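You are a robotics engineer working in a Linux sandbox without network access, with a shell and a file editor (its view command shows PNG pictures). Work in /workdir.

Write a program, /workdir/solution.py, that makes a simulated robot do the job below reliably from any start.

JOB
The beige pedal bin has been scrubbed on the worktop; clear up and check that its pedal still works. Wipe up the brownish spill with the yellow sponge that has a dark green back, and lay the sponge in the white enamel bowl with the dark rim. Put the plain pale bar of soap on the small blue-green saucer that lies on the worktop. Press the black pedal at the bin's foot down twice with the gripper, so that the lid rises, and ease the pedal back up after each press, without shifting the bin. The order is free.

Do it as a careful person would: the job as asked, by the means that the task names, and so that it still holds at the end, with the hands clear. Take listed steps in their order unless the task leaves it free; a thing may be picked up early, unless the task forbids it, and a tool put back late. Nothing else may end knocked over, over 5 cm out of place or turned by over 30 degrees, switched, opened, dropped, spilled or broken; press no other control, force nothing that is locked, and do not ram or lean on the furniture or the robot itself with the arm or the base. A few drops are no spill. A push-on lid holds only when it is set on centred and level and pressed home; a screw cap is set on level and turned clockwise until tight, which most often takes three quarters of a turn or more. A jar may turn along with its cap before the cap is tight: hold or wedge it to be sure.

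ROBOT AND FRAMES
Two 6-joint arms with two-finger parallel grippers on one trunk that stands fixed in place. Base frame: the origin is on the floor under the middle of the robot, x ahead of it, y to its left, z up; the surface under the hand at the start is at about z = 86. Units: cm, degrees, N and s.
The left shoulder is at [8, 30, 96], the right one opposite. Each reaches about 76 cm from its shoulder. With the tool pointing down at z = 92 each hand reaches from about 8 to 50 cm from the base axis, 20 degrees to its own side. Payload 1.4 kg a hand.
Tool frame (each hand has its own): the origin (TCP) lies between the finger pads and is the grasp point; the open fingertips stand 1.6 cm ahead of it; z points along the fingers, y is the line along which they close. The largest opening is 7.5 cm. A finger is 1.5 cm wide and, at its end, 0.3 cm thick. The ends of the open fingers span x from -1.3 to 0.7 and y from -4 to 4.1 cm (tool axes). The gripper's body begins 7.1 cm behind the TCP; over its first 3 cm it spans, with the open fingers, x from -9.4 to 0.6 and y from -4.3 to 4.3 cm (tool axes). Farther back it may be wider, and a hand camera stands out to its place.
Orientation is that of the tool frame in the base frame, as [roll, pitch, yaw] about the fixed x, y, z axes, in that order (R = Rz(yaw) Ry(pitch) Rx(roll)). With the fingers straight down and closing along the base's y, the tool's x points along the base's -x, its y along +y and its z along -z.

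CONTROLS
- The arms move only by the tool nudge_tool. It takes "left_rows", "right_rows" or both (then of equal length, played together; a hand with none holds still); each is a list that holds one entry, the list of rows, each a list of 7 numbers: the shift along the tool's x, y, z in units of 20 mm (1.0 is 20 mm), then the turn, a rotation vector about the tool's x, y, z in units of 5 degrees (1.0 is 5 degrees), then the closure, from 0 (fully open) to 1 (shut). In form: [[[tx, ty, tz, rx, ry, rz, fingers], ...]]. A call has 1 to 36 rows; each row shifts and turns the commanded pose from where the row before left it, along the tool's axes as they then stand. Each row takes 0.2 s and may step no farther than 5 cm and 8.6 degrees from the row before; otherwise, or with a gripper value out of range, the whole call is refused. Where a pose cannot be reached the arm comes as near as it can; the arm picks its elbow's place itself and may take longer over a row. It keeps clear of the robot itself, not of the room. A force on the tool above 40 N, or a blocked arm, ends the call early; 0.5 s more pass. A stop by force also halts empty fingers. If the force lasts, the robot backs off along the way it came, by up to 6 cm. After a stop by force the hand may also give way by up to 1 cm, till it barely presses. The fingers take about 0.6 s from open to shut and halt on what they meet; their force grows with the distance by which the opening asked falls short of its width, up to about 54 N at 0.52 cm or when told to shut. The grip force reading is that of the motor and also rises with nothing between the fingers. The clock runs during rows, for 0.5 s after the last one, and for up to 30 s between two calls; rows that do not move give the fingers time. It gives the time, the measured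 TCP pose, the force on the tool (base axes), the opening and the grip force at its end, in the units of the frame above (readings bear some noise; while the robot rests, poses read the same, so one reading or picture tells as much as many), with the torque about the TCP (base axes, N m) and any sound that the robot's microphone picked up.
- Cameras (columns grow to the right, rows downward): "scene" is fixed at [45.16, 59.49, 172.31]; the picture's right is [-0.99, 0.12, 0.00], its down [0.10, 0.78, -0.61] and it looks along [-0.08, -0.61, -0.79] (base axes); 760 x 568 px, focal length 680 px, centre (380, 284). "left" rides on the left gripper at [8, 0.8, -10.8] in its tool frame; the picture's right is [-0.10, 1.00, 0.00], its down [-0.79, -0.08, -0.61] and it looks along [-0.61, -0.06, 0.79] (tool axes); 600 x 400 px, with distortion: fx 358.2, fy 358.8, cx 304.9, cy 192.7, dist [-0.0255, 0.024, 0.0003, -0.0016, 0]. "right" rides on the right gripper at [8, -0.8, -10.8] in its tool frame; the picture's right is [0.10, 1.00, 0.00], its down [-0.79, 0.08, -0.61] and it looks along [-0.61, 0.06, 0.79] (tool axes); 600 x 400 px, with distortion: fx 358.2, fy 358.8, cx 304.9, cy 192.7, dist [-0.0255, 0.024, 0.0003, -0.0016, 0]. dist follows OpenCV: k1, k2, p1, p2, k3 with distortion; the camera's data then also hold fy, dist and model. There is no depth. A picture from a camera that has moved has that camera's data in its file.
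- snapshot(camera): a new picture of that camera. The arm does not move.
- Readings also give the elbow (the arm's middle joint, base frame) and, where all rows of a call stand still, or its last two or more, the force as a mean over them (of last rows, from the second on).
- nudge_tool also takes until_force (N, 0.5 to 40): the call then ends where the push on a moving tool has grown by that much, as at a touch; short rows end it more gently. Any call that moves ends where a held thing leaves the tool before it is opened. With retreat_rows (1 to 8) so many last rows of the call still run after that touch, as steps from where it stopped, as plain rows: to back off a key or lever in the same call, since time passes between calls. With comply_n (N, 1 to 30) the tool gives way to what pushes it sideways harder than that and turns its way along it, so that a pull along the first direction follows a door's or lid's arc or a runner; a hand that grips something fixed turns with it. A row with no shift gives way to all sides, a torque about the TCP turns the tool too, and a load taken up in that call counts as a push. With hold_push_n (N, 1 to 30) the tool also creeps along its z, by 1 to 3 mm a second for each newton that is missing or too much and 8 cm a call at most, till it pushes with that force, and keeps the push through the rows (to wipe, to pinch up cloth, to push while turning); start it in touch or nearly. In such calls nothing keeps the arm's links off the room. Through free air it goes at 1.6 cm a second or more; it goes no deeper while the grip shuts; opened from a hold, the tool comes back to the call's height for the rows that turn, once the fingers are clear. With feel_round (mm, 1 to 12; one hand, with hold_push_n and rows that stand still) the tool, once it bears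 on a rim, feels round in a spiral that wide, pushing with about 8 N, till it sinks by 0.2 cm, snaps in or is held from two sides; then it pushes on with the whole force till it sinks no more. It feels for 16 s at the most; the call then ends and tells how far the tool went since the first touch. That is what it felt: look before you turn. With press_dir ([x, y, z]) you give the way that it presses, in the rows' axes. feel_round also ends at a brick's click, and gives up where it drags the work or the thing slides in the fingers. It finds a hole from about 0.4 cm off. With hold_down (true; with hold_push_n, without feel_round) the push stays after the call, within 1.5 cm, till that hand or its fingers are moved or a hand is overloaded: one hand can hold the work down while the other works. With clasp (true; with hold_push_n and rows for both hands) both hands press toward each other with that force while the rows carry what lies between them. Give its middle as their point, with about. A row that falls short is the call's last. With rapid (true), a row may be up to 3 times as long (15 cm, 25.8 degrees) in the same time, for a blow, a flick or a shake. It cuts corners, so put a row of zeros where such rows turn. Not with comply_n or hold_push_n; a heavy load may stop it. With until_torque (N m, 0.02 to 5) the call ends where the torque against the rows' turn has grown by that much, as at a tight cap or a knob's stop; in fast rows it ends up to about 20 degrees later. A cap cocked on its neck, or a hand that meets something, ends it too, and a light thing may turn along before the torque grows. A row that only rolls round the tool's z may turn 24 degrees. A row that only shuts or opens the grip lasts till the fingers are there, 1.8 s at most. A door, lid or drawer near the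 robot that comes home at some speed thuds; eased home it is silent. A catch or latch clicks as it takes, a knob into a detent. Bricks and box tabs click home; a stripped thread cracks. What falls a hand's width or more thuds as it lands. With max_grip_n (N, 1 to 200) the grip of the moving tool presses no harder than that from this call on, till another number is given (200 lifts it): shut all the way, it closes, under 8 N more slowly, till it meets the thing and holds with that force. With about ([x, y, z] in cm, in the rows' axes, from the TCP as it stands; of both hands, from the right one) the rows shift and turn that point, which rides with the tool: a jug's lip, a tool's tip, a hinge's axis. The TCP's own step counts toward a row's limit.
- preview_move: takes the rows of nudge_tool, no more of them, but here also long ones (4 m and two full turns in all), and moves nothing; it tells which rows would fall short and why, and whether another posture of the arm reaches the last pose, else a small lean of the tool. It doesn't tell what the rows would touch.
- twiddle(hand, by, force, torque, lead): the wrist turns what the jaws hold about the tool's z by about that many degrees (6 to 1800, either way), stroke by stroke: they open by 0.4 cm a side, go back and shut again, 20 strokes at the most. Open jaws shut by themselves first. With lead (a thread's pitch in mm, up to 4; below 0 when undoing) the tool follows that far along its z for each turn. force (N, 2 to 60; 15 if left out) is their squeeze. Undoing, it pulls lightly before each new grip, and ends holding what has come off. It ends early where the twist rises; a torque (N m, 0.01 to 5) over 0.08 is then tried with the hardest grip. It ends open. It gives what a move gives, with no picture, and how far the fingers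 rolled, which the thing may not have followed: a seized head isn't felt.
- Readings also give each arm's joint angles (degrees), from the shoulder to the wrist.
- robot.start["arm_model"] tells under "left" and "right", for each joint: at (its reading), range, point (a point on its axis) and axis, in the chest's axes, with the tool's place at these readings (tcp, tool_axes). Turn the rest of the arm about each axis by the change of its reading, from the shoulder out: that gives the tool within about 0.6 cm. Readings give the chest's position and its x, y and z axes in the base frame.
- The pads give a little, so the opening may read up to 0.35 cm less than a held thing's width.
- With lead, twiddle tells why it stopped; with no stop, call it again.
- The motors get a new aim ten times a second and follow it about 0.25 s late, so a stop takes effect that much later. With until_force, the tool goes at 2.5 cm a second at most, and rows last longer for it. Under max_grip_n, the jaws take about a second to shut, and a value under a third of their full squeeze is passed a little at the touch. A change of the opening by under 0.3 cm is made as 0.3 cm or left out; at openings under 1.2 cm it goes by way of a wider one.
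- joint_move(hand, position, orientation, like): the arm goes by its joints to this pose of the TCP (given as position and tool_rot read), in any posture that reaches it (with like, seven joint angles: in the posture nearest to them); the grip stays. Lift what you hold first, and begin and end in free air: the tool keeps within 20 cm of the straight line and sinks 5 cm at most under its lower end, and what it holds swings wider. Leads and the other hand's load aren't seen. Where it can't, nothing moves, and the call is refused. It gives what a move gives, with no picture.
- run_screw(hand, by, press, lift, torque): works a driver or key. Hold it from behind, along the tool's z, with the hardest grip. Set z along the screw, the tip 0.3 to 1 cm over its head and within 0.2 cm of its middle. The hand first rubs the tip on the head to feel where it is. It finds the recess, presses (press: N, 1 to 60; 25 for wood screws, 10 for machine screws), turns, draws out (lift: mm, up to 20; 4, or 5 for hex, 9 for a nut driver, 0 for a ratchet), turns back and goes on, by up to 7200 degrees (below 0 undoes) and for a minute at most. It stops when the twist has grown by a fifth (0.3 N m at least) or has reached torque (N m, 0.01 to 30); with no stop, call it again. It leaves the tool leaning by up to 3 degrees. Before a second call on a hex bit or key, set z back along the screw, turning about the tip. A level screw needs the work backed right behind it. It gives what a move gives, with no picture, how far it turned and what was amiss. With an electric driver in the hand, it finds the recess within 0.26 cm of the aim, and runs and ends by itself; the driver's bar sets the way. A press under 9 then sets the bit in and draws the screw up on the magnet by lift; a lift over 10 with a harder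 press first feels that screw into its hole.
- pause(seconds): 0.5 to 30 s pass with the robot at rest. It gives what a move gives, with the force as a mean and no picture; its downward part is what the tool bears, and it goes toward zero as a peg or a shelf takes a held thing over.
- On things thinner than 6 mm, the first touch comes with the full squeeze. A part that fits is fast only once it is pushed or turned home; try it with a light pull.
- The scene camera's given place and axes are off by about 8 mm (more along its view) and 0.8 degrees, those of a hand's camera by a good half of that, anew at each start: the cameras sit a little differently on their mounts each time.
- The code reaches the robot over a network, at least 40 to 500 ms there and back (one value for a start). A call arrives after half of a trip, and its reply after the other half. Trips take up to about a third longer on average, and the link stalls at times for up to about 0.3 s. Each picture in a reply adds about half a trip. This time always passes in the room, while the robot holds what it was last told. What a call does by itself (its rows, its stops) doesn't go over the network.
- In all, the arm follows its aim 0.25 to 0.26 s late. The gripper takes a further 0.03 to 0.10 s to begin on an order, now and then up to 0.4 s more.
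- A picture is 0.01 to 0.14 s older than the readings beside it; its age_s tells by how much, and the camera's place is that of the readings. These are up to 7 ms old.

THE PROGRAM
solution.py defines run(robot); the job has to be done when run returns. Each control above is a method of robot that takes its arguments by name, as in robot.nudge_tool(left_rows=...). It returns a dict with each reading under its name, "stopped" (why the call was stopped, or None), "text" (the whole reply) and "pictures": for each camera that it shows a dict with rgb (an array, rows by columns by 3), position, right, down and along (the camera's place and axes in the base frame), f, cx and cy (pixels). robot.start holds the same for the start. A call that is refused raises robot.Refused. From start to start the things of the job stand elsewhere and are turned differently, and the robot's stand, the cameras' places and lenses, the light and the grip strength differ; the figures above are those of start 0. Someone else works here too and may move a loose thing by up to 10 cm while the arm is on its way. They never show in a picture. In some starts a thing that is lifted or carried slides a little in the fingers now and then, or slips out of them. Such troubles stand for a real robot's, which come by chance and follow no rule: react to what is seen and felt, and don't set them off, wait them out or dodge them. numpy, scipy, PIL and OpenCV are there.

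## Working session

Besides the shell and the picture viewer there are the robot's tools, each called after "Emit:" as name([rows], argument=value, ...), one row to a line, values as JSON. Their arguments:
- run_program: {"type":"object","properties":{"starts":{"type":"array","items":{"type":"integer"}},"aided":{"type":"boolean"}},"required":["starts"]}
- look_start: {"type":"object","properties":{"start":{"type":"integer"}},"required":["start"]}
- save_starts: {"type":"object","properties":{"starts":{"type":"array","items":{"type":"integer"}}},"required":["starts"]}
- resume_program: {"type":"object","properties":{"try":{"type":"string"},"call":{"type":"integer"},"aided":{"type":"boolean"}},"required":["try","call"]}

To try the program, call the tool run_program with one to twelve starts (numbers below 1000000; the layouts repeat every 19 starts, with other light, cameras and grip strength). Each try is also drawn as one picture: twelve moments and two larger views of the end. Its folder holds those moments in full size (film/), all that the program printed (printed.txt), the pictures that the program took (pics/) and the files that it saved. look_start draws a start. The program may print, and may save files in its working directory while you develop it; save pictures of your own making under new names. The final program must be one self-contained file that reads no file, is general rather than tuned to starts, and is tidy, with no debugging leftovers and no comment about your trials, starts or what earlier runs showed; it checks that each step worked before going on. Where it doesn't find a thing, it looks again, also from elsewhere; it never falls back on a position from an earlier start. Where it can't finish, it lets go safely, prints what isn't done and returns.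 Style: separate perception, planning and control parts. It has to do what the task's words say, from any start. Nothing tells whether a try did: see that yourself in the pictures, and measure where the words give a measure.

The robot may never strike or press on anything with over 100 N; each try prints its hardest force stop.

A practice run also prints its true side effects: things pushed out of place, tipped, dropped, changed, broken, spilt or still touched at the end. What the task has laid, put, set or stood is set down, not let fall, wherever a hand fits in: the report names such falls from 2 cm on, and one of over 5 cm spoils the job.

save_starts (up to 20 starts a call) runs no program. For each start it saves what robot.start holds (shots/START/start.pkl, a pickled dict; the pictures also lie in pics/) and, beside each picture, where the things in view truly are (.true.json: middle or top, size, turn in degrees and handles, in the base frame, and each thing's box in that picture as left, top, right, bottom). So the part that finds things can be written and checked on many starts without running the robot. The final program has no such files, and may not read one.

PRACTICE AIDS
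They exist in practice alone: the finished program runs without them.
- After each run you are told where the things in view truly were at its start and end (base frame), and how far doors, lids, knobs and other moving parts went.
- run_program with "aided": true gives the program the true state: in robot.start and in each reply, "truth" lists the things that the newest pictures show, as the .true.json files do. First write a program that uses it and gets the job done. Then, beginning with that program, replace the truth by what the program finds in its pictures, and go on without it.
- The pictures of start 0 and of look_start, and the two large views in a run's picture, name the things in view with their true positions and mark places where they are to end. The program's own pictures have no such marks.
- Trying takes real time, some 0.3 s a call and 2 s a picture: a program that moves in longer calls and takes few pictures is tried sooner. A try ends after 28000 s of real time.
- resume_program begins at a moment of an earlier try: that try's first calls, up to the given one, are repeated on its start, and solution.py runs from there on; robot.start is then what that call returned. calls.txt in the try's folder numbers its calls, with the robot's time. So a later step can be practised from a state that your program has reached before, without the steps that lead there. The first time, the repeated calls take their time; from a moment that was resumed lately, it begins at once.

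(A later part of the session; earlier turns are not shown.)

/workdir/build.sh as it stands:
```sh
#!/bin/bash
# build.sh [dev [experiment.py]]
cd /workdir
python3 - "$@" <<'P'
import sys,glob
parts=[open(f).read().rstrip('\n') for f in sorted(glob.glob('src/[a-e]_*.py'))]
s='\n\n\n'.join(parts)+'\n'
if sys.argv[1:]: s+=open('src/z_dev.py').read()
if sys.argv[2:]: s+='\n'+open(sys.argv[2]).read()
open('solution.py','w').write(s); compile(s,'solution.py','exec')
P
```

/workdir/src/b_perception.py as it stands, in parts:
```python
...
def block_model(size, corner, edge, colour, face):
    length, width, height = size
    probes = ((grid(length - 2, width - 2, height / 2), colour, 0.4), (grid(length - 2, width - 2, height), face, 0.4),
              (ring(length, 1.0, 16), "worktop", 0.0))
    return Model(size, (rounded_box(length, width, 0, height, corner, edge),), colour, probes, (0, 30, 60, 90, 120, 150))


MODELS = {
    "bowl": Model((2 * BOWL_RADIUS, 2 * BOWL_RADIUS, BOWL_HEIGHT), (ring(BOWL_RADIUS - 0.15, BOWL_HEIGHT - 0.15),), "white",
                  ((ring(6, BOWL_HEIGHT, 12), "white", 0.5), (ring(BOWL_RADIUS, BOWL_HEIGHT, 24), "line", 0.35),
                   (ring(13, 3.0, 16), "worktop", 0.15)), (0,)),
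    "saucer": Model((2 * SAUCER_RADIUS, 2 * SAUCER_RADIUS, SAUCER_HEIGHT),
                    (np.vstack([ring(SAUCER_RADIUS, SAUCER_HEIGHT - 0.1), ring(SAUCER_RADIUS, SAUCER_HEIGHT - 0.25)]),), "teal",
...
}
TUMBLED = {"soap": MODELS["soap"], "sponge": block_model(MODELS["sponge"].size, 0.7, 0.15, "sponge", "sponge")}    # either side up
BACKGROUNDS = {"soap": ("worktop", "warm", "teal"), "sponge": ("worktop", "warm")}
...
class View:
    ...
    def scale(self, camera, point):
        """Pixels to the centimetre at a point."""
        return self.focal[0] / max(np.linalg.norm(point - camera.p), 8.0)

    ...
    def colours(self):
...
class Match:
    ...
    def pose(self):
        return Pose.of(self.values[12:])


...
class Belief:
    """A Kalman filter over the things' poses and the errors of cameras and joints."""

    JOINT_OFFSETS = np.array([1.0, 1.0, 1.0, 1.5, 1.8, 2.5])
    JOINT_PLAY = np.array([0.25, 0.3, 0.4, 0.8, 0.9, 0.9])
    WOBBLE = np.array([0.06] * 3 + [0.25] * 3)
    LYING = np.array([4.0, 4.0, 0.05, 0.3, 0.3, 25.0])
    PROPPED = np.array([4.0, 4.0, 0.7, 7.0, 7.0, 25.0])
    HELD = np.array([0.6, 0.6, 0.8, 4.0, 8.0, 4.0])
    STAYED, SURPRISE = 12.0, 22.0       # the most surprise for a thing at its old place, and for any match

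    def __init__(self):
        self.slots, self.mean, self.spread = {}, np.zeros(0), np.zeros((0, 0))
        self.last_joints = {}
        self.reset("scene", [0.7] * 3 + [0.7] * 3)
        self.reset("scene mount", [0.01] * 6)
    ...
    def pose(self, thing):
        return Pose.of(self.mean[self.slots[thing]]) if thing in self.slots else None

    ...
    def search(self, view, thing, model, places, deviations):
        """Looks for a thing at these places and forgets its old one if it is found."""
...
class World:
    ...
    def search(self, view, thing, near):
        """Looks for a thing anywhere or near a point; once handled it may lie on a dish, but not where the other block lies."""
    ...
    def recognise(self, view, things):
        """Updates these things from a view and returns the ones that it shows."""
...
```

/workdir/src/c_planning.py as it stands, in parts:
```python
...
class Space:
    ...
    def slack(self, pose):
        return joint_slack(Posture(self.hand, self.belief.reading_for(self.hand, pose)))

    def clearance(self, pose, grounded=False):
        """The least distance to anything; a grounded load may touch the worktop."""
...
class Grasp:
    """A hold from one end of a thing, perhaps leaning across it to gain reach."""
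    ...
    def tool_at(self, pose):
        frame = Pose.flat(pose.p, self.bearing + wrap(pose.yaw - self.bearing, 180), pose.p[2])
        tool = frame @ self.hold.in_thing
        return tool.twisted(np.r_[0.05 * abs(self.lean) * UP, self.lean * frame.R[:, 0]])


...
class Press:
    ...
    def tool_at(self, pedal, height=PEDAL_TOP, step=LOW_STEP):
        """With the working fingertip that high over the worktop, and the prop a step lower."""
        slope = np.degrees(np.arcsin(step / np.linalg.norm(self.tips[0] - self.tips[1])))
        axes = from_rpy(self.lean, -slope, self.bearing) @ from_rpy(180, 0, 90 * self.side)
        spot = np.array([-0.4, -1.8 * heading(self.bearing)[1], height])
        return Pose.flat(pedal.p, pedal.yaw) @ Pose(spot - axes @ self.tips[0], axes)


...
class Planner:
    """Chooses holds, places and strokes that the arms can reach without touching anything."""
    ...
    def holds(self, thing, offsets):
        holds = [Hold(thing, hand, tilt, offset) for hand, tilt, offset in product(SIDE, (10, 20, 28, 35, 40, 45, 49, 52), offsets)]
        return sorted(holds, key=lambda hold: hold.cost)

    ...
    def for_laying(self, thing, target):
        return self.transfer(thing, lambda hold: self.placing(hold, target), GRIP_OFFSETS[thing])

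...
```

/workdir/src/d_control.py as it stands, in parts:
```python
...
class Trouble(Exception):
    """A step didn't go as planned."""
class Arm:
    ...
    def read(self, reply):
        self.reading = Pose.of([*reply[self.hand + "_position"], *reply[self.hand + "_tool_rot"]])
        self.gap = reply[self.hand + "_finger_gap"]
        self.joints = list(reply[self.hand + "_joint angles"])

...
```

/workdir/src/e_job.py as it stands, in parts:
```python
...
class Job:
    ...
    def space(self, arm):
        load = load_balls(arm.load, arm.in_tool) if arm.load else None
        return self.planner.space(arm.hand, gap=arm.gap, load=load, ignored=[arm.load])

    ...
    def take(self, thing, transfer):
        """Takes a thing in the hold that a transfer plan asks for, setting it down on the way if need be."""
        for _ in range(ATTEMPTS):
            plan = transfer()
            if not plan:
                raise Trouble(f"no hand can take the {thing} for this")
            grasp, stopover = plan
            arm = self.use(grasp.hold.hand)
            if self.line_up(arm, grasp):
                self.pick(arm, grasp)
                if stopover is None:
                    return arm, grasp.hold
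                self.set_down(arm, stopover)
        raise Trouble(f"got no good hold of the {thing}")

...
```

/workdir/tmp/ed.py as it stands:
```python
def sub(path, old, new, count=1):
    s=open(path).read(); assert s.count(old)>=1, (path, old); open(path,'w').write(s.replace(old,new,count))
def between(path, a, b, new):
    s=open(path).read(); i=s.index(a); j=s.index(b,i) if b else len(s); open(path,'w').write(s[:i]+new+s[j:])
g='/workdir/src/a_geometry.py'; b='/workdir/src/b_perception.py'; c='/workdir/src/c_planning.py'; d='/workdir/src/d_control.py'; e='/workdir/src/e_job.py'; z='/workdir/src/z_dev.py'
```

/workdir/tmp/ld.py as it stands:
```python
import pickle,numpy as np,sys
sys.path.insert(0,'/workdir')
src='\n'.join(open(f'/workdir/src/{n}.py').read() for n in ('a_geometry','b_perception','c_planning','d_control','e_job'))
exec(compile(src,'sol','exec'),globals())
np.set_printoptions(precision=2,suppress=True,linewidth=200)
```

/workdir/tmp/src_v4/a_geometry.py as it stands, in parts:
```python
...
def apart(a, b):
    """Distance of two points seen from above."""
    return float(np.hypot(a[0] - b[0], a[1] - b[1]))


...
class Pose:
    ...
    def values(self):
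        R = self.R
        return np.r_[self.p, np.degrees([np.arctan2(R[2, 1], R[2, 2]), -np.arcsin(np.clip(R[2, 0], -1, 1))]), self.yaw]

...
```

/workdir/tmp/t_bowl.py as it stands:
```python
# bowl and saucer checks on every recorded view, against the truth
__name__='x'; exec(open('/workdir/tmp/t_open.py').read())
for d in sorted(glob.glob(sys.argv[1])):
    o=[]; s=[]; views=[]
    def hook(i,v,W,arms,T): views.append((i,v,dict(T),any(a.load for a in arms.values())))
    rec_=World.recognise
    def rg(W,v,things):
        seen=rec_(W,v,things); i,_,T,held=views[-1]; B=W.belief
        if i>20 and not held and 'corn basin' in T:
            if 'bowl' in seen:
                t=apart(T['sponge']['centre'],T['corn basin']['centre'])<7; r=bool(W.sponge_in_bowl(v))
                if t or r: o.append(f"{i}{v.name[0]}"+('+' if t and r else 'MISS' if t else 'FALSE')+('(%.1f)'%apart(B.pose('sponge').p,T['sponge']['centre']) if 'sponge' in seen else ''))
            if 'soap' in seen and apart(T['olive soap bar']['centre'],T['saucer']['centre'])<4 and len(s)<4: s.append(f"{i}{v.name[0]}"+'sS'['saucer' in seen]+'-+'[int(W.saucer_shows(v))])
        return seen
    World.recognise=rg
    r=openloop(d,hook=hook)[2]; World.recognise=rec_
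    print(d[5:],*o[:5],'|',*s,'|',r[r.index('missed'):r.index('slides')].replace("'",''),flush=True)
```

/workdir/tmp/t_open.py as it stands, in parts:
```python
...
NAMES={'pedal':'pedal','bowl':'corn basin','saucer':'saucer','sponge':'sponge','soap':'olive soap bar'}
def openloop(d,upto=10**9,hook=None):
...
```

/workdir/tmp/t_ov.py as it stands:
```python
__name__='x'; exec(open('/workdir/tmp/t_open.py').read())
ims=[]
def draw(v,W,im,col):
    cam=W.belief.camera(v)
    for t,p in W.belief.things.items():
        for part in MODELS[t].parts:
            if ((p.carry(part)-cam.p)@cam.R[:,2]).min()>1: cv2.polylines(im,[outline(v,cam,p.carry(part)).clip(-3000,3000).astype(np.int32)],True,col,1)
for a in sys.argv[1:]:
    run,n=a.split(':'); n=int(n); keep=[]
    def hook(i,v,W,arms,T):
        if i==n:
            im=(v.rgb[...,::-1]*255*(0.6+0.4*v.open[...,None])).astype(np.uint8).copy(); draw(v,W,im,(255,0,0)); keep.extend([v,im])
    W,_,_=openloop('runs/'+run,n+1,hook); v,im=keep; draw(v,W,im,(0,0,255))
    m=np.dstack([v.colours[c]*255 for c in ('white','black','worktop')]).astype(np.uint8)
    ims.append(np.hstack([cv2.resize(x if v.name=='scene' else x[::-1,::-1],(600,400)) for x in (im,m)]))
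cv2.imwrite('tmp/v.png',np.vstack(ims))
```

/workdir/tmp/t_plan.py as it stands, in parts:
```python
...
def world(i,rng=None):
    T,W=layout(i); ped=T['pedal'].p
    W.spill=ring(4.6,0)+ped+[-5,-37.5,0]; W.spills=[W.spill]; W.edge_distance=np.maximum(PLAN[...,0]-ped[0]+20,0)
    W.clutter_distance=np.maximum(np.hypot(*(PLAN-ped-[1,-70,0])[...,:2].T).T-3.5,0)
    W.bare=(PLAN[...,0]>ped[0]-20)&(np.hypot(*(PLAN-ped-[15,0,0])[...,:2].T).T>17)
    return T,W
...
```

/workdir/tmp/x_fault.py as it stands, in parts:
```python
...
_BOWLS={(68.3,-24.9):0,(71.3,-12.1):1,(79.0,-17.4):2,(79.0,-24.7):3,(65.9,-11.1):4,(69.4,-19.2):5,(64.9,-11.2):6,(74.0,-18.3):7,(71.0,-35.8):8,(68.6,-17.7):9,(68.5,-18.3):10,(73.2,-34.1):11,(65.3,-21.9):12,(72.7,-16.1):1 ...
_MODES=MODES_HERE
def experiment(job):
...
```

View /workdir/tmp/v.png

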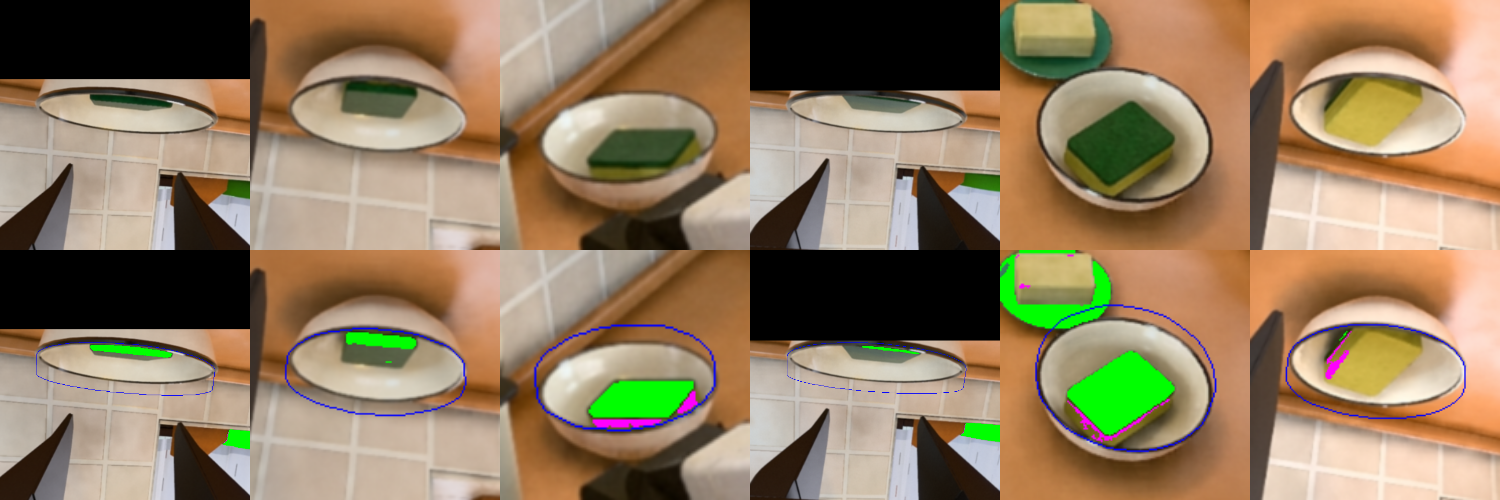

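```bash
cd /workdir; cat > tmp/e36.py <<'E'
exec(open('tmp/ed.py').read())
between(b,'            "vivid": green','            "teal"','''            "vivid": (a < -6) & (light < 62) | (redness < -1.5) & (hue < 125) & (chroma > 38),    # the sponge against the bowl
''')
between(b,'''        labels, _ = ndimage.label(view.colours["vivid"]''','    def sponge_hangs_on','''        labels, _ = ndimage.label(ndimage.binary_opening(view.colours["vivid"] * view.open > 0))
        sponge = labels == np.bincount(labels[inside], minlength=2)[1:].argmax() + 1
        return sponge.sum() > 7 * view.scale(camera, bowl.p) ** 2 and inside[sponge].mean() > 0.9

''')
E
python3 tmp/e36.py; ./build.sh dev; export OMP_NUM_THREADS=1; sed -i "s/if i>20 and not held and/if not held and/; s/\*o\[:5\]/*[x for x in o if 'FALSE' in x],'n',sum('+' in x for x in o),*[x for x in o if 'MISS' in x]/; s/,'|',\*s,'|',r\[r.index.*flush/,flush/" tmp/t_bowl.py; timeout 570 python3 tmp/t_bowl.py 'runs/03[0124]_*' | paste - - - 
```

```text
030_start10 n 6	030_start13 n 6	030_start16 n 6
030_start18 n 6	030_start19 n 6	030_start21 n 6
030_start22 n 6	030_start23 n 8	030_start25 n 6
030_start33 n 2	030_start36 n 6	030_start7 n 6
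031_start39 n 6	031_start40 n 6	031_start41 n 6
031_start42 n 6	031_start43 n 6	031_start44 n 6
031_start45 n 6	031_start46 n 6	031_start47 n 6
031_start48 n 6	031_start49 n 6	031_start50 n 6
032_start57 n 6	032_start58 n 6	032_start59 n 6
032_start60 n 5	032_start61 n 7	032_start62 n 6
032_start63 n 6	032_start64 n 6 93rMISS	032_start65 n 6
032_start66 n 6	032_start67 n 6	032_start68 n 6
034_start60 n 5	034_start65 n 6	034_start68 n 6
034_start77 n 6	034_start78 n 5 118rMISS(17.5)	034_start83 n 6 96rMISS
034_start88 n 6	034_start89 n 6	034_start90 n 8
034_start92 n 6	034_start93 n 2	034_start94 n 0
```

```bash
cd /workdir; export OMP_NUM_THREADS=1; python3 tmp/t_ov.py 034_start78:118 034_start78:142 034_start60:103; grep -E ' #(118|142) look' runs/034_start78/log.txt | cut -c1-200
```

```text
170.2 #118 look right ['bowl'] bowl[79.4, -17.6, 86.0, -5.0] | err  pedal[0.4, -0.3] bowl[1.2, 0.1] saucer[0.4, -0.2] sponge[0.5, -0.1] soap[0.3, -0.4]
200.4 #142 look scene ['bowl'] bowl[79.3, -17.7, 86.0, -4.9] | err  pedal[0.3, -0.4] bowl[1.1, 0.0] saucer[0.4, -0.3] sponge[2.4, 0.2] soap[0.3, -0.5]
```

View /workdir/tmp/v.png

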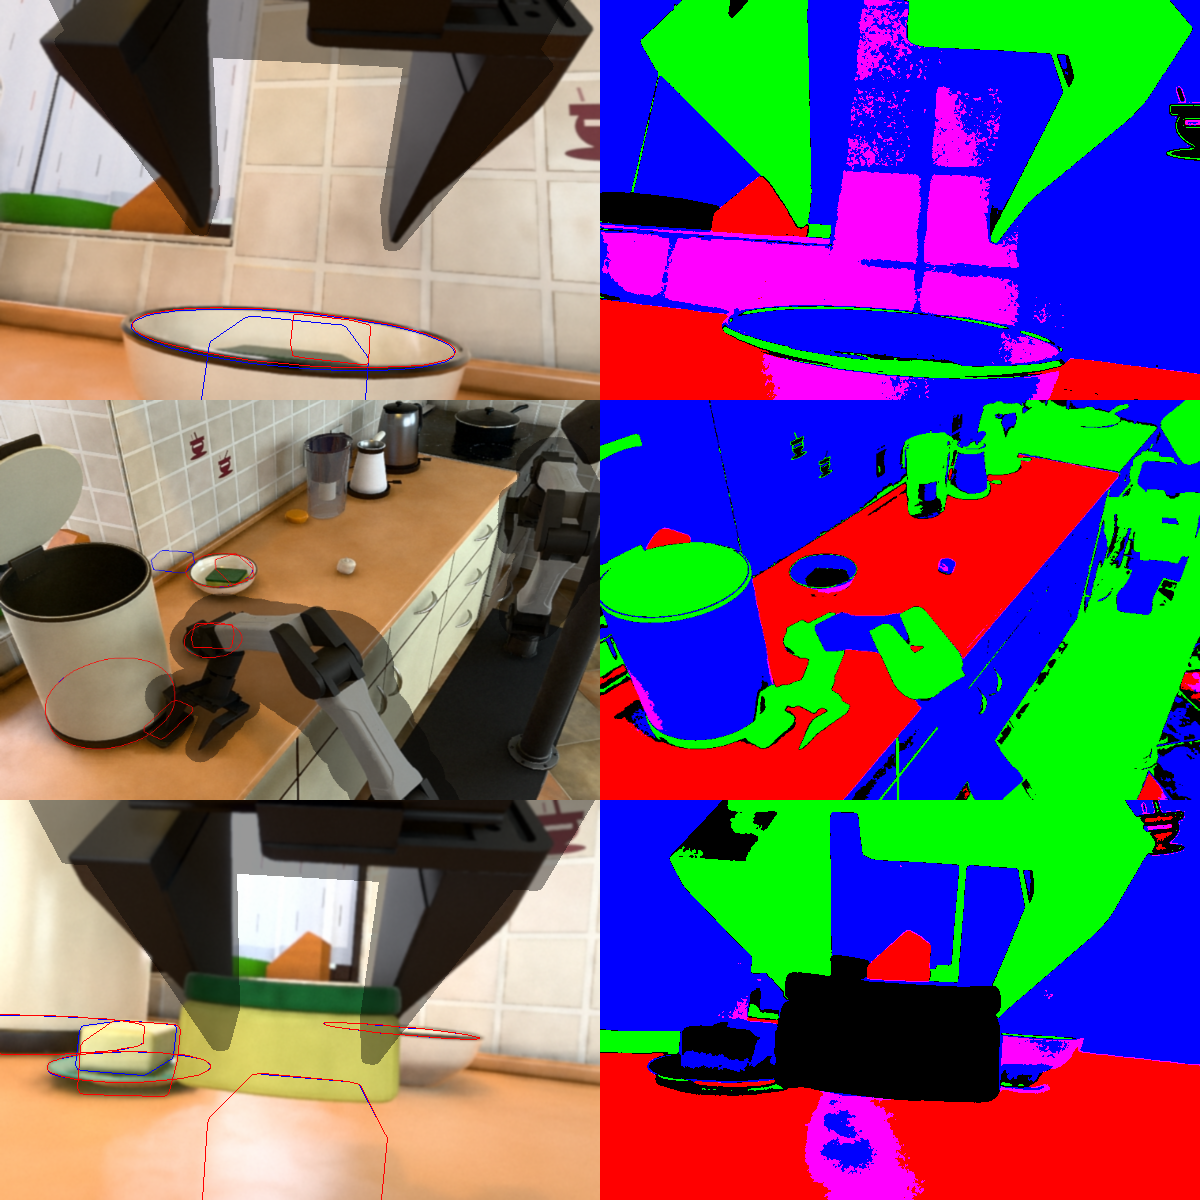

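```bash
cd /workdir; python3 - <<'E'
exec(open('tmp/ed.py').read())
sub(b,'0.7, 0.15, "sponge", "sponge")}','0.7, 0.15, "sponge", "vivid")}')
E
export OMP_NUM_THREADS=1; timeout 400 python3 tmp/t_open.py 'runs/034_*' 0 | sed "s/'//g; s/slides.*//" ; timeout 400 python3 tmp/t_open.py 'runs/034_*' 1 | sed "s/'//g; s/slides.*//"
cat > tmp/t_d5.py <<'E'
__name__='x'; exec(open('/workdir/tmp/t_open.py').read())
for run,n,thing,target in (('034_start77',41,'soap','saucer'),('034_start89',41,'soap','saucer'),('034_start94',99,'sponge','bowl'),('034_start88',98,'sponge','bowl'),('034_start90',99,'sponge','bowl')):
    W,_,_=openloop('runs/'+run,n); print(run,W.lost,W.belief.pose(thing).values,W.belief.pose(target).p,thing not in W.lost and Planner(W).for_laying(thing,target))
E
python3 tmp/t_d5.py
```

```text
034_start60 near 8/8 missed [] lost [#103r OFF soap 5.6] 
034_start68 near 7/7 missed [] lost [] 
034_start78 near 8/8 missed [] lost [] 
034_start88 near 7/7 missed [] lost [] 
034_start90 near 7/7 missed [] lost [] 
034_start93 near 7/7 missed [] lost [] 
034_start65 near 10/10 missed [] lost [] 
034_start77 near 7/7 missed [] lost [] 
034_start83 near 7/7 missed [] lost [] 
034_start89 near 7/7 missed [] lost [] 
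034_start92 near 9/9 missed [] lost [] 
034_start94 near 7/7 missed [] lost [] 
034_start77 set() [ 62.85  12.74  86.42   0.27  -1.38 -16.28] [65.12 11.79 86.05] None
034_start89 set() [ 58.65   7.34  86.45  -0.7   -0.66 -22.37] [61.11  7.32 86.03] None
034_start94 set() [ 52.9  -20.01  85.96  -1.97  -2.6  163.39] [ 71.81 -24.37  86.01] (Grasp(hold=Hold(thing='sponge', hand='right', tilt=45, offset=0), bearing=-16.607365826318627, lean=0), None)
034_start88 set() [ 61.61 -21.33  86.01   0.    -0.     9.17] [ 64.82 -21.11  85.98] None
034_start90 set() [72.98 -5.78 87.35 -1.09 -9.16 -7.45] [70.99 -5.59 85.98] None
```

```bash
cd /workdir; python3 - <<'E'
exec(open('tmp/ed.py').read())
sub(b,'PROPPED = np.array([4.0, 4.0, 0.7,','PROPPED = np.array([4.0, 4.0, 0.25,')
E
export OMP_NUM_THREADS=1; cat >> tmp/t_d5.py <<'E'
    if thing=='soap':
        P=Planner(W); pose=W.belief.pose(thing)
        for h in P.holds(thing,(0,1.2)):
            if h.hand=='left':
                gr=Grasp(h,pose.yaw); t=gr.tool_at(pose); S=P.space(h.hand,ignored=[thing]); print('  ',h.tilt,h.offset,'%.1f %.2f'%(S.slack(t),S.clearance(t)),end=';')
        print()
E
python3 tmp/t_d5.py
```

```text
034_start77 set() [ 62.85  12.74  86.42   0.27  -1.38 -16.28] [65.12 11.79 86.05] None
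   10 0 -8.2 0.12;   20 0 -8.2 0.13;   28 0 -8.2 0.17;   10 1.2 -8.2 0.04;   35 0 24.8 0.24;   40 0 38.6 0.27;   20 1.2 -8.2 0.05;   45 0 49.1 0.31;   28 1.2 3.2 0.10;   35 1.2 32.8 0.15;   40 1.2 44.7 0.20;   49 0 56.2 0.35;   45 1.2 54.2 0.26;   49 1.2 60.8 0.32;   52 0 60.9 0.39;   52 1.2 65.3 0.36;
034_start89 set() [ 58.65   7.34  86.45  -0.7   -0.66 -22.37] [61.11  7.32 86.03] None
   10 0 -8.2 0.10;   20 0 -8.2 0.11;   28 0 15.5 0.14;   10 1.2 -8.2 0.03;   35 0 37.8 0.19;   40 0 48.7 0.24;   20 1.2 -8.2 0.04;   45 0 57.8 0.30;   28 1.2 25.7 0.08;   35 1.2 44.0 0.13;   40 1.2 53.8 0.18;   49 0 64.1 0.35;   45 1.2 62.3 0.24;   49 1.2 68.3 0.29;   52 0 68.4 0.39;   52 1.2 72.5 0.34;
034_start94 set() [ 52.89 -20.    85.97  -2.06  -2.65 163.44] [ 71.81 -24.37  86.01] (Grasp(hold=Hold(thing='sponge', hand='right', tilt=45, offset=0), bearing=-16.556724326449253, lean=0), None)
034_start88 set() [ 61.61 -21.33  86.01   0.    -0.     9.17] [ 64.82 -21.11  85.98] None
034_start90 set() [73.63 -5.55 87.05 -1.07 -8.93 -8.32] [70.99 -5.6  85.98] None
```

```bash
cd /workdir; export OMP_NUM_THREADS=1; cat > tmp/t_d5.py <<'E'
__name__='x'; exec(open('/workdir/tmp/t_open.py').read())
for run,n,thing,target in (('034_start77',40,'soap','saucer'),('034_start89',40,'soap','saucer'),('034_start88',97,'sponge','bowl'),('034_start83',99,'sponge','bowl'),('034_start90',98,'sponge','bowl')):
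    def hook(i,v,W,arms,T):
        if i==n: W.lost.add(thing); hook.T=T
    W,_,_=openloop('runs/'+run,n+1,hook); print(run,W.lost,W.belief.pose(thing).values,W.belief.pose(target).p,hook.T[NAMES[thing]]['centre'],hook.T[NAMES[target]]['centre'],thing not in W.lost and Planner(W).for_laying(thing,target))
E
python3 tmp/t_d5.py
```

```text
034_start77 {'soap'} [ 62.5   12.87  86.     0.    -0.   -17.15] [65.14 11.79 86.05] [62.3, 12.6, 88.8] [64.9, 11.6, 86.6] False
034_start89 set() [ 58.28   7.53  86.88   1.07  -2.91 156.57] [61.11  7.3  86.03] [58.7, 6.8, 88.8] [61.4, 6.6, 86.6] (Grasp(hold=Hold(thing='soap', hand='left', tilt=35, offset=0), bearing=-23.430594560391672, lean=0), None)
034_start88 {'sponge'} [ 61.61 -21.33  86.01   0.    -0.     9.17] [ 64.82 -21.11  85.98] [63.9, -21.7, 89.0] [65.3, -21.9, 88.8] False
034_start83 set() [ 70.03 -20.37  87.    -0.19  -0.58  47.52] [ 73.85 -18.41  85.97] [70.5, -18.3, 90.6] [74.0, -18.3, 88.8] None
034_start90 {'sponge'} [73.63 -5.55 87.05 -1.07 -8.93 -8.32] [70.99 -5.6  85.98] [71.6, -7.6, 89.0] [70.2, -7.4, 88.8] False
```

```bash
cd /workdir; export OMP_NUM_THREADS=1; cat > tmp/t_d6.py <<'E'
__name__='x'; exec(open('/workdir/tmp/t_open.py').read())
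import copy
BACKGROUNDS['vivid']=('white','worktop','warm')
alt=block_model(MODELS["sponge"].size, 0.7, 0.15, "vivid", "vivid")
for d in sorted(glob.glob('runs/03[14]_*')):
    o=[]
    def hook(i,v,W,arms,T):
        if i>20 and len(o)<3 and not any(a.load for a in arms.values()) and apart(T['sponge']['centre'],T['corn basin']['centre'])<7:
            s=''
            for bg,model in ((("worktop","warm"),TUMBLED['sponge']),(("worktop","warm","white"),TUMBLED['sponge']),(("worktop","warm"),alt)):
                W2=copy.deepcopy(W); W2.recognise(v,['bowl']); BACKGROUNDS['sponge']=bg; v.found_edges.clear(); W2.lost.add('sponge'); keep=TUMBLED['sponge']; TUMBLED['sponge']=model
                m=W2.search(v,'sponge',None); TUMBLED['sponge']=keep
                rel=W2.belief.pose('sponge').p-W2.belief.pose('bowl').p; tr=np.array(T['sponge']['centre'])-T['corn basin']['centre']
                s+=' %3.1f'%apart(rel,tr) if m else '  - '
            BACKGROUNDS['sponge']=("worktop","warm"); v.found_edges.clear(); o.append(v.name[0]+s)
    openloop(d,hook=hook); print(d[5:],' | '.join(o),flush=True)
E
timeout 570 python3 tmp/t_d6.py
```

```text
031_start39 r  -   -   -  | r  -   -  1.7 | l  -   -   - 
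031_start40 r  -   -   -  | r  -   -  1.0 | l  -   -   - 
031_start41 r  -   -   -  | r  -   -  1.1 | l  -   -   - 
031_start42 r  -   -  1.8 | r  -   -  1.4 | l  -   -   - 
031_start43 r  -   -  0.0 | r  -  2.7 1.5 | l  -   -   - 
031_start44 r  -   -   -  | r  -   -  1.4 | l  -   -   - 
031_start45 r  -   -  0.3 | r  -  2.8 1.0 | l  -   -   - 
031_start46 r  -   -  0.2 | r  -   -  0.3 | l  -   -   - 
031_start47 r  -  2.3 0.2 | r  -  1.3 1.2 | l  -   -   - 
031_start48 r  -   -  1.8 | r  -  2.7 1.3 | l  -   -   - 
031_start49 r  -   -  0.0 | r  -   -  0.5 | l  -   -   - 
031_start50 r  -   -  0.1 | r  -   -  1.1 | l  -   -   - 
034_start60 r  -   -   -  | r  -  4.2 3.1 | l  -   -   - 
034_start65 r  -   -  0.1 | r  -   -  1.5 | l  -   -   - 
034_start68 r  -   -   -  | r  -  1.7 1.0 | l  -   -   - 
034_start77 r  -  4.0 4.6 | r  -   -  0.4 | l  -   -   - 
034_start78 r  -   -   -  | r  -   -  2.2 | l  -   -   - 
034_start83 r  -   -   -  | r  -   -  1.8 | s 2.0 2.0 2.8
034_start88 r  -   -   -  | r  -   -  1.1 | l  -   -   - 
034_start89 r  -   -  6.2 | r  -  1.6 1.5 | l  -   -   - 
034_start90 r  -   -   -  | r 1.3 2.0 1.2 | s  -  3.0 2.6
034_start92 r  -  0.5 0.3 | r  -  1.8 1.9 | l  -   -   - 
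034_start93 r  -   -  0.2 | r  -   -  0.1 | l  -   -   - 
034_start94 
```

```bash
cd /workdir; python3 - <<'E'
exec(open('tmp/ed.py').read())
sub(e,'''            if not plan:
                raise Trouble(f"no hand can take''','''            if not plan:
                self.world.lost.add(thing)
                raise Trouble(f"no hand can take''')
E
sed "s/MODES_HERE/{1:[('drop',1,1.0)],11:[('drop',1,0.85)],13:[('drop',1,1.0)],14:[('drop',3,0.95)],18:[('drop',3,0.9)],4:[('drop',2,0.9)]}/" tmp/x_fault.py > tmp/x_exp.py; ./build.sh dev tmp/x_exp.py
```

```text
(no output)
```

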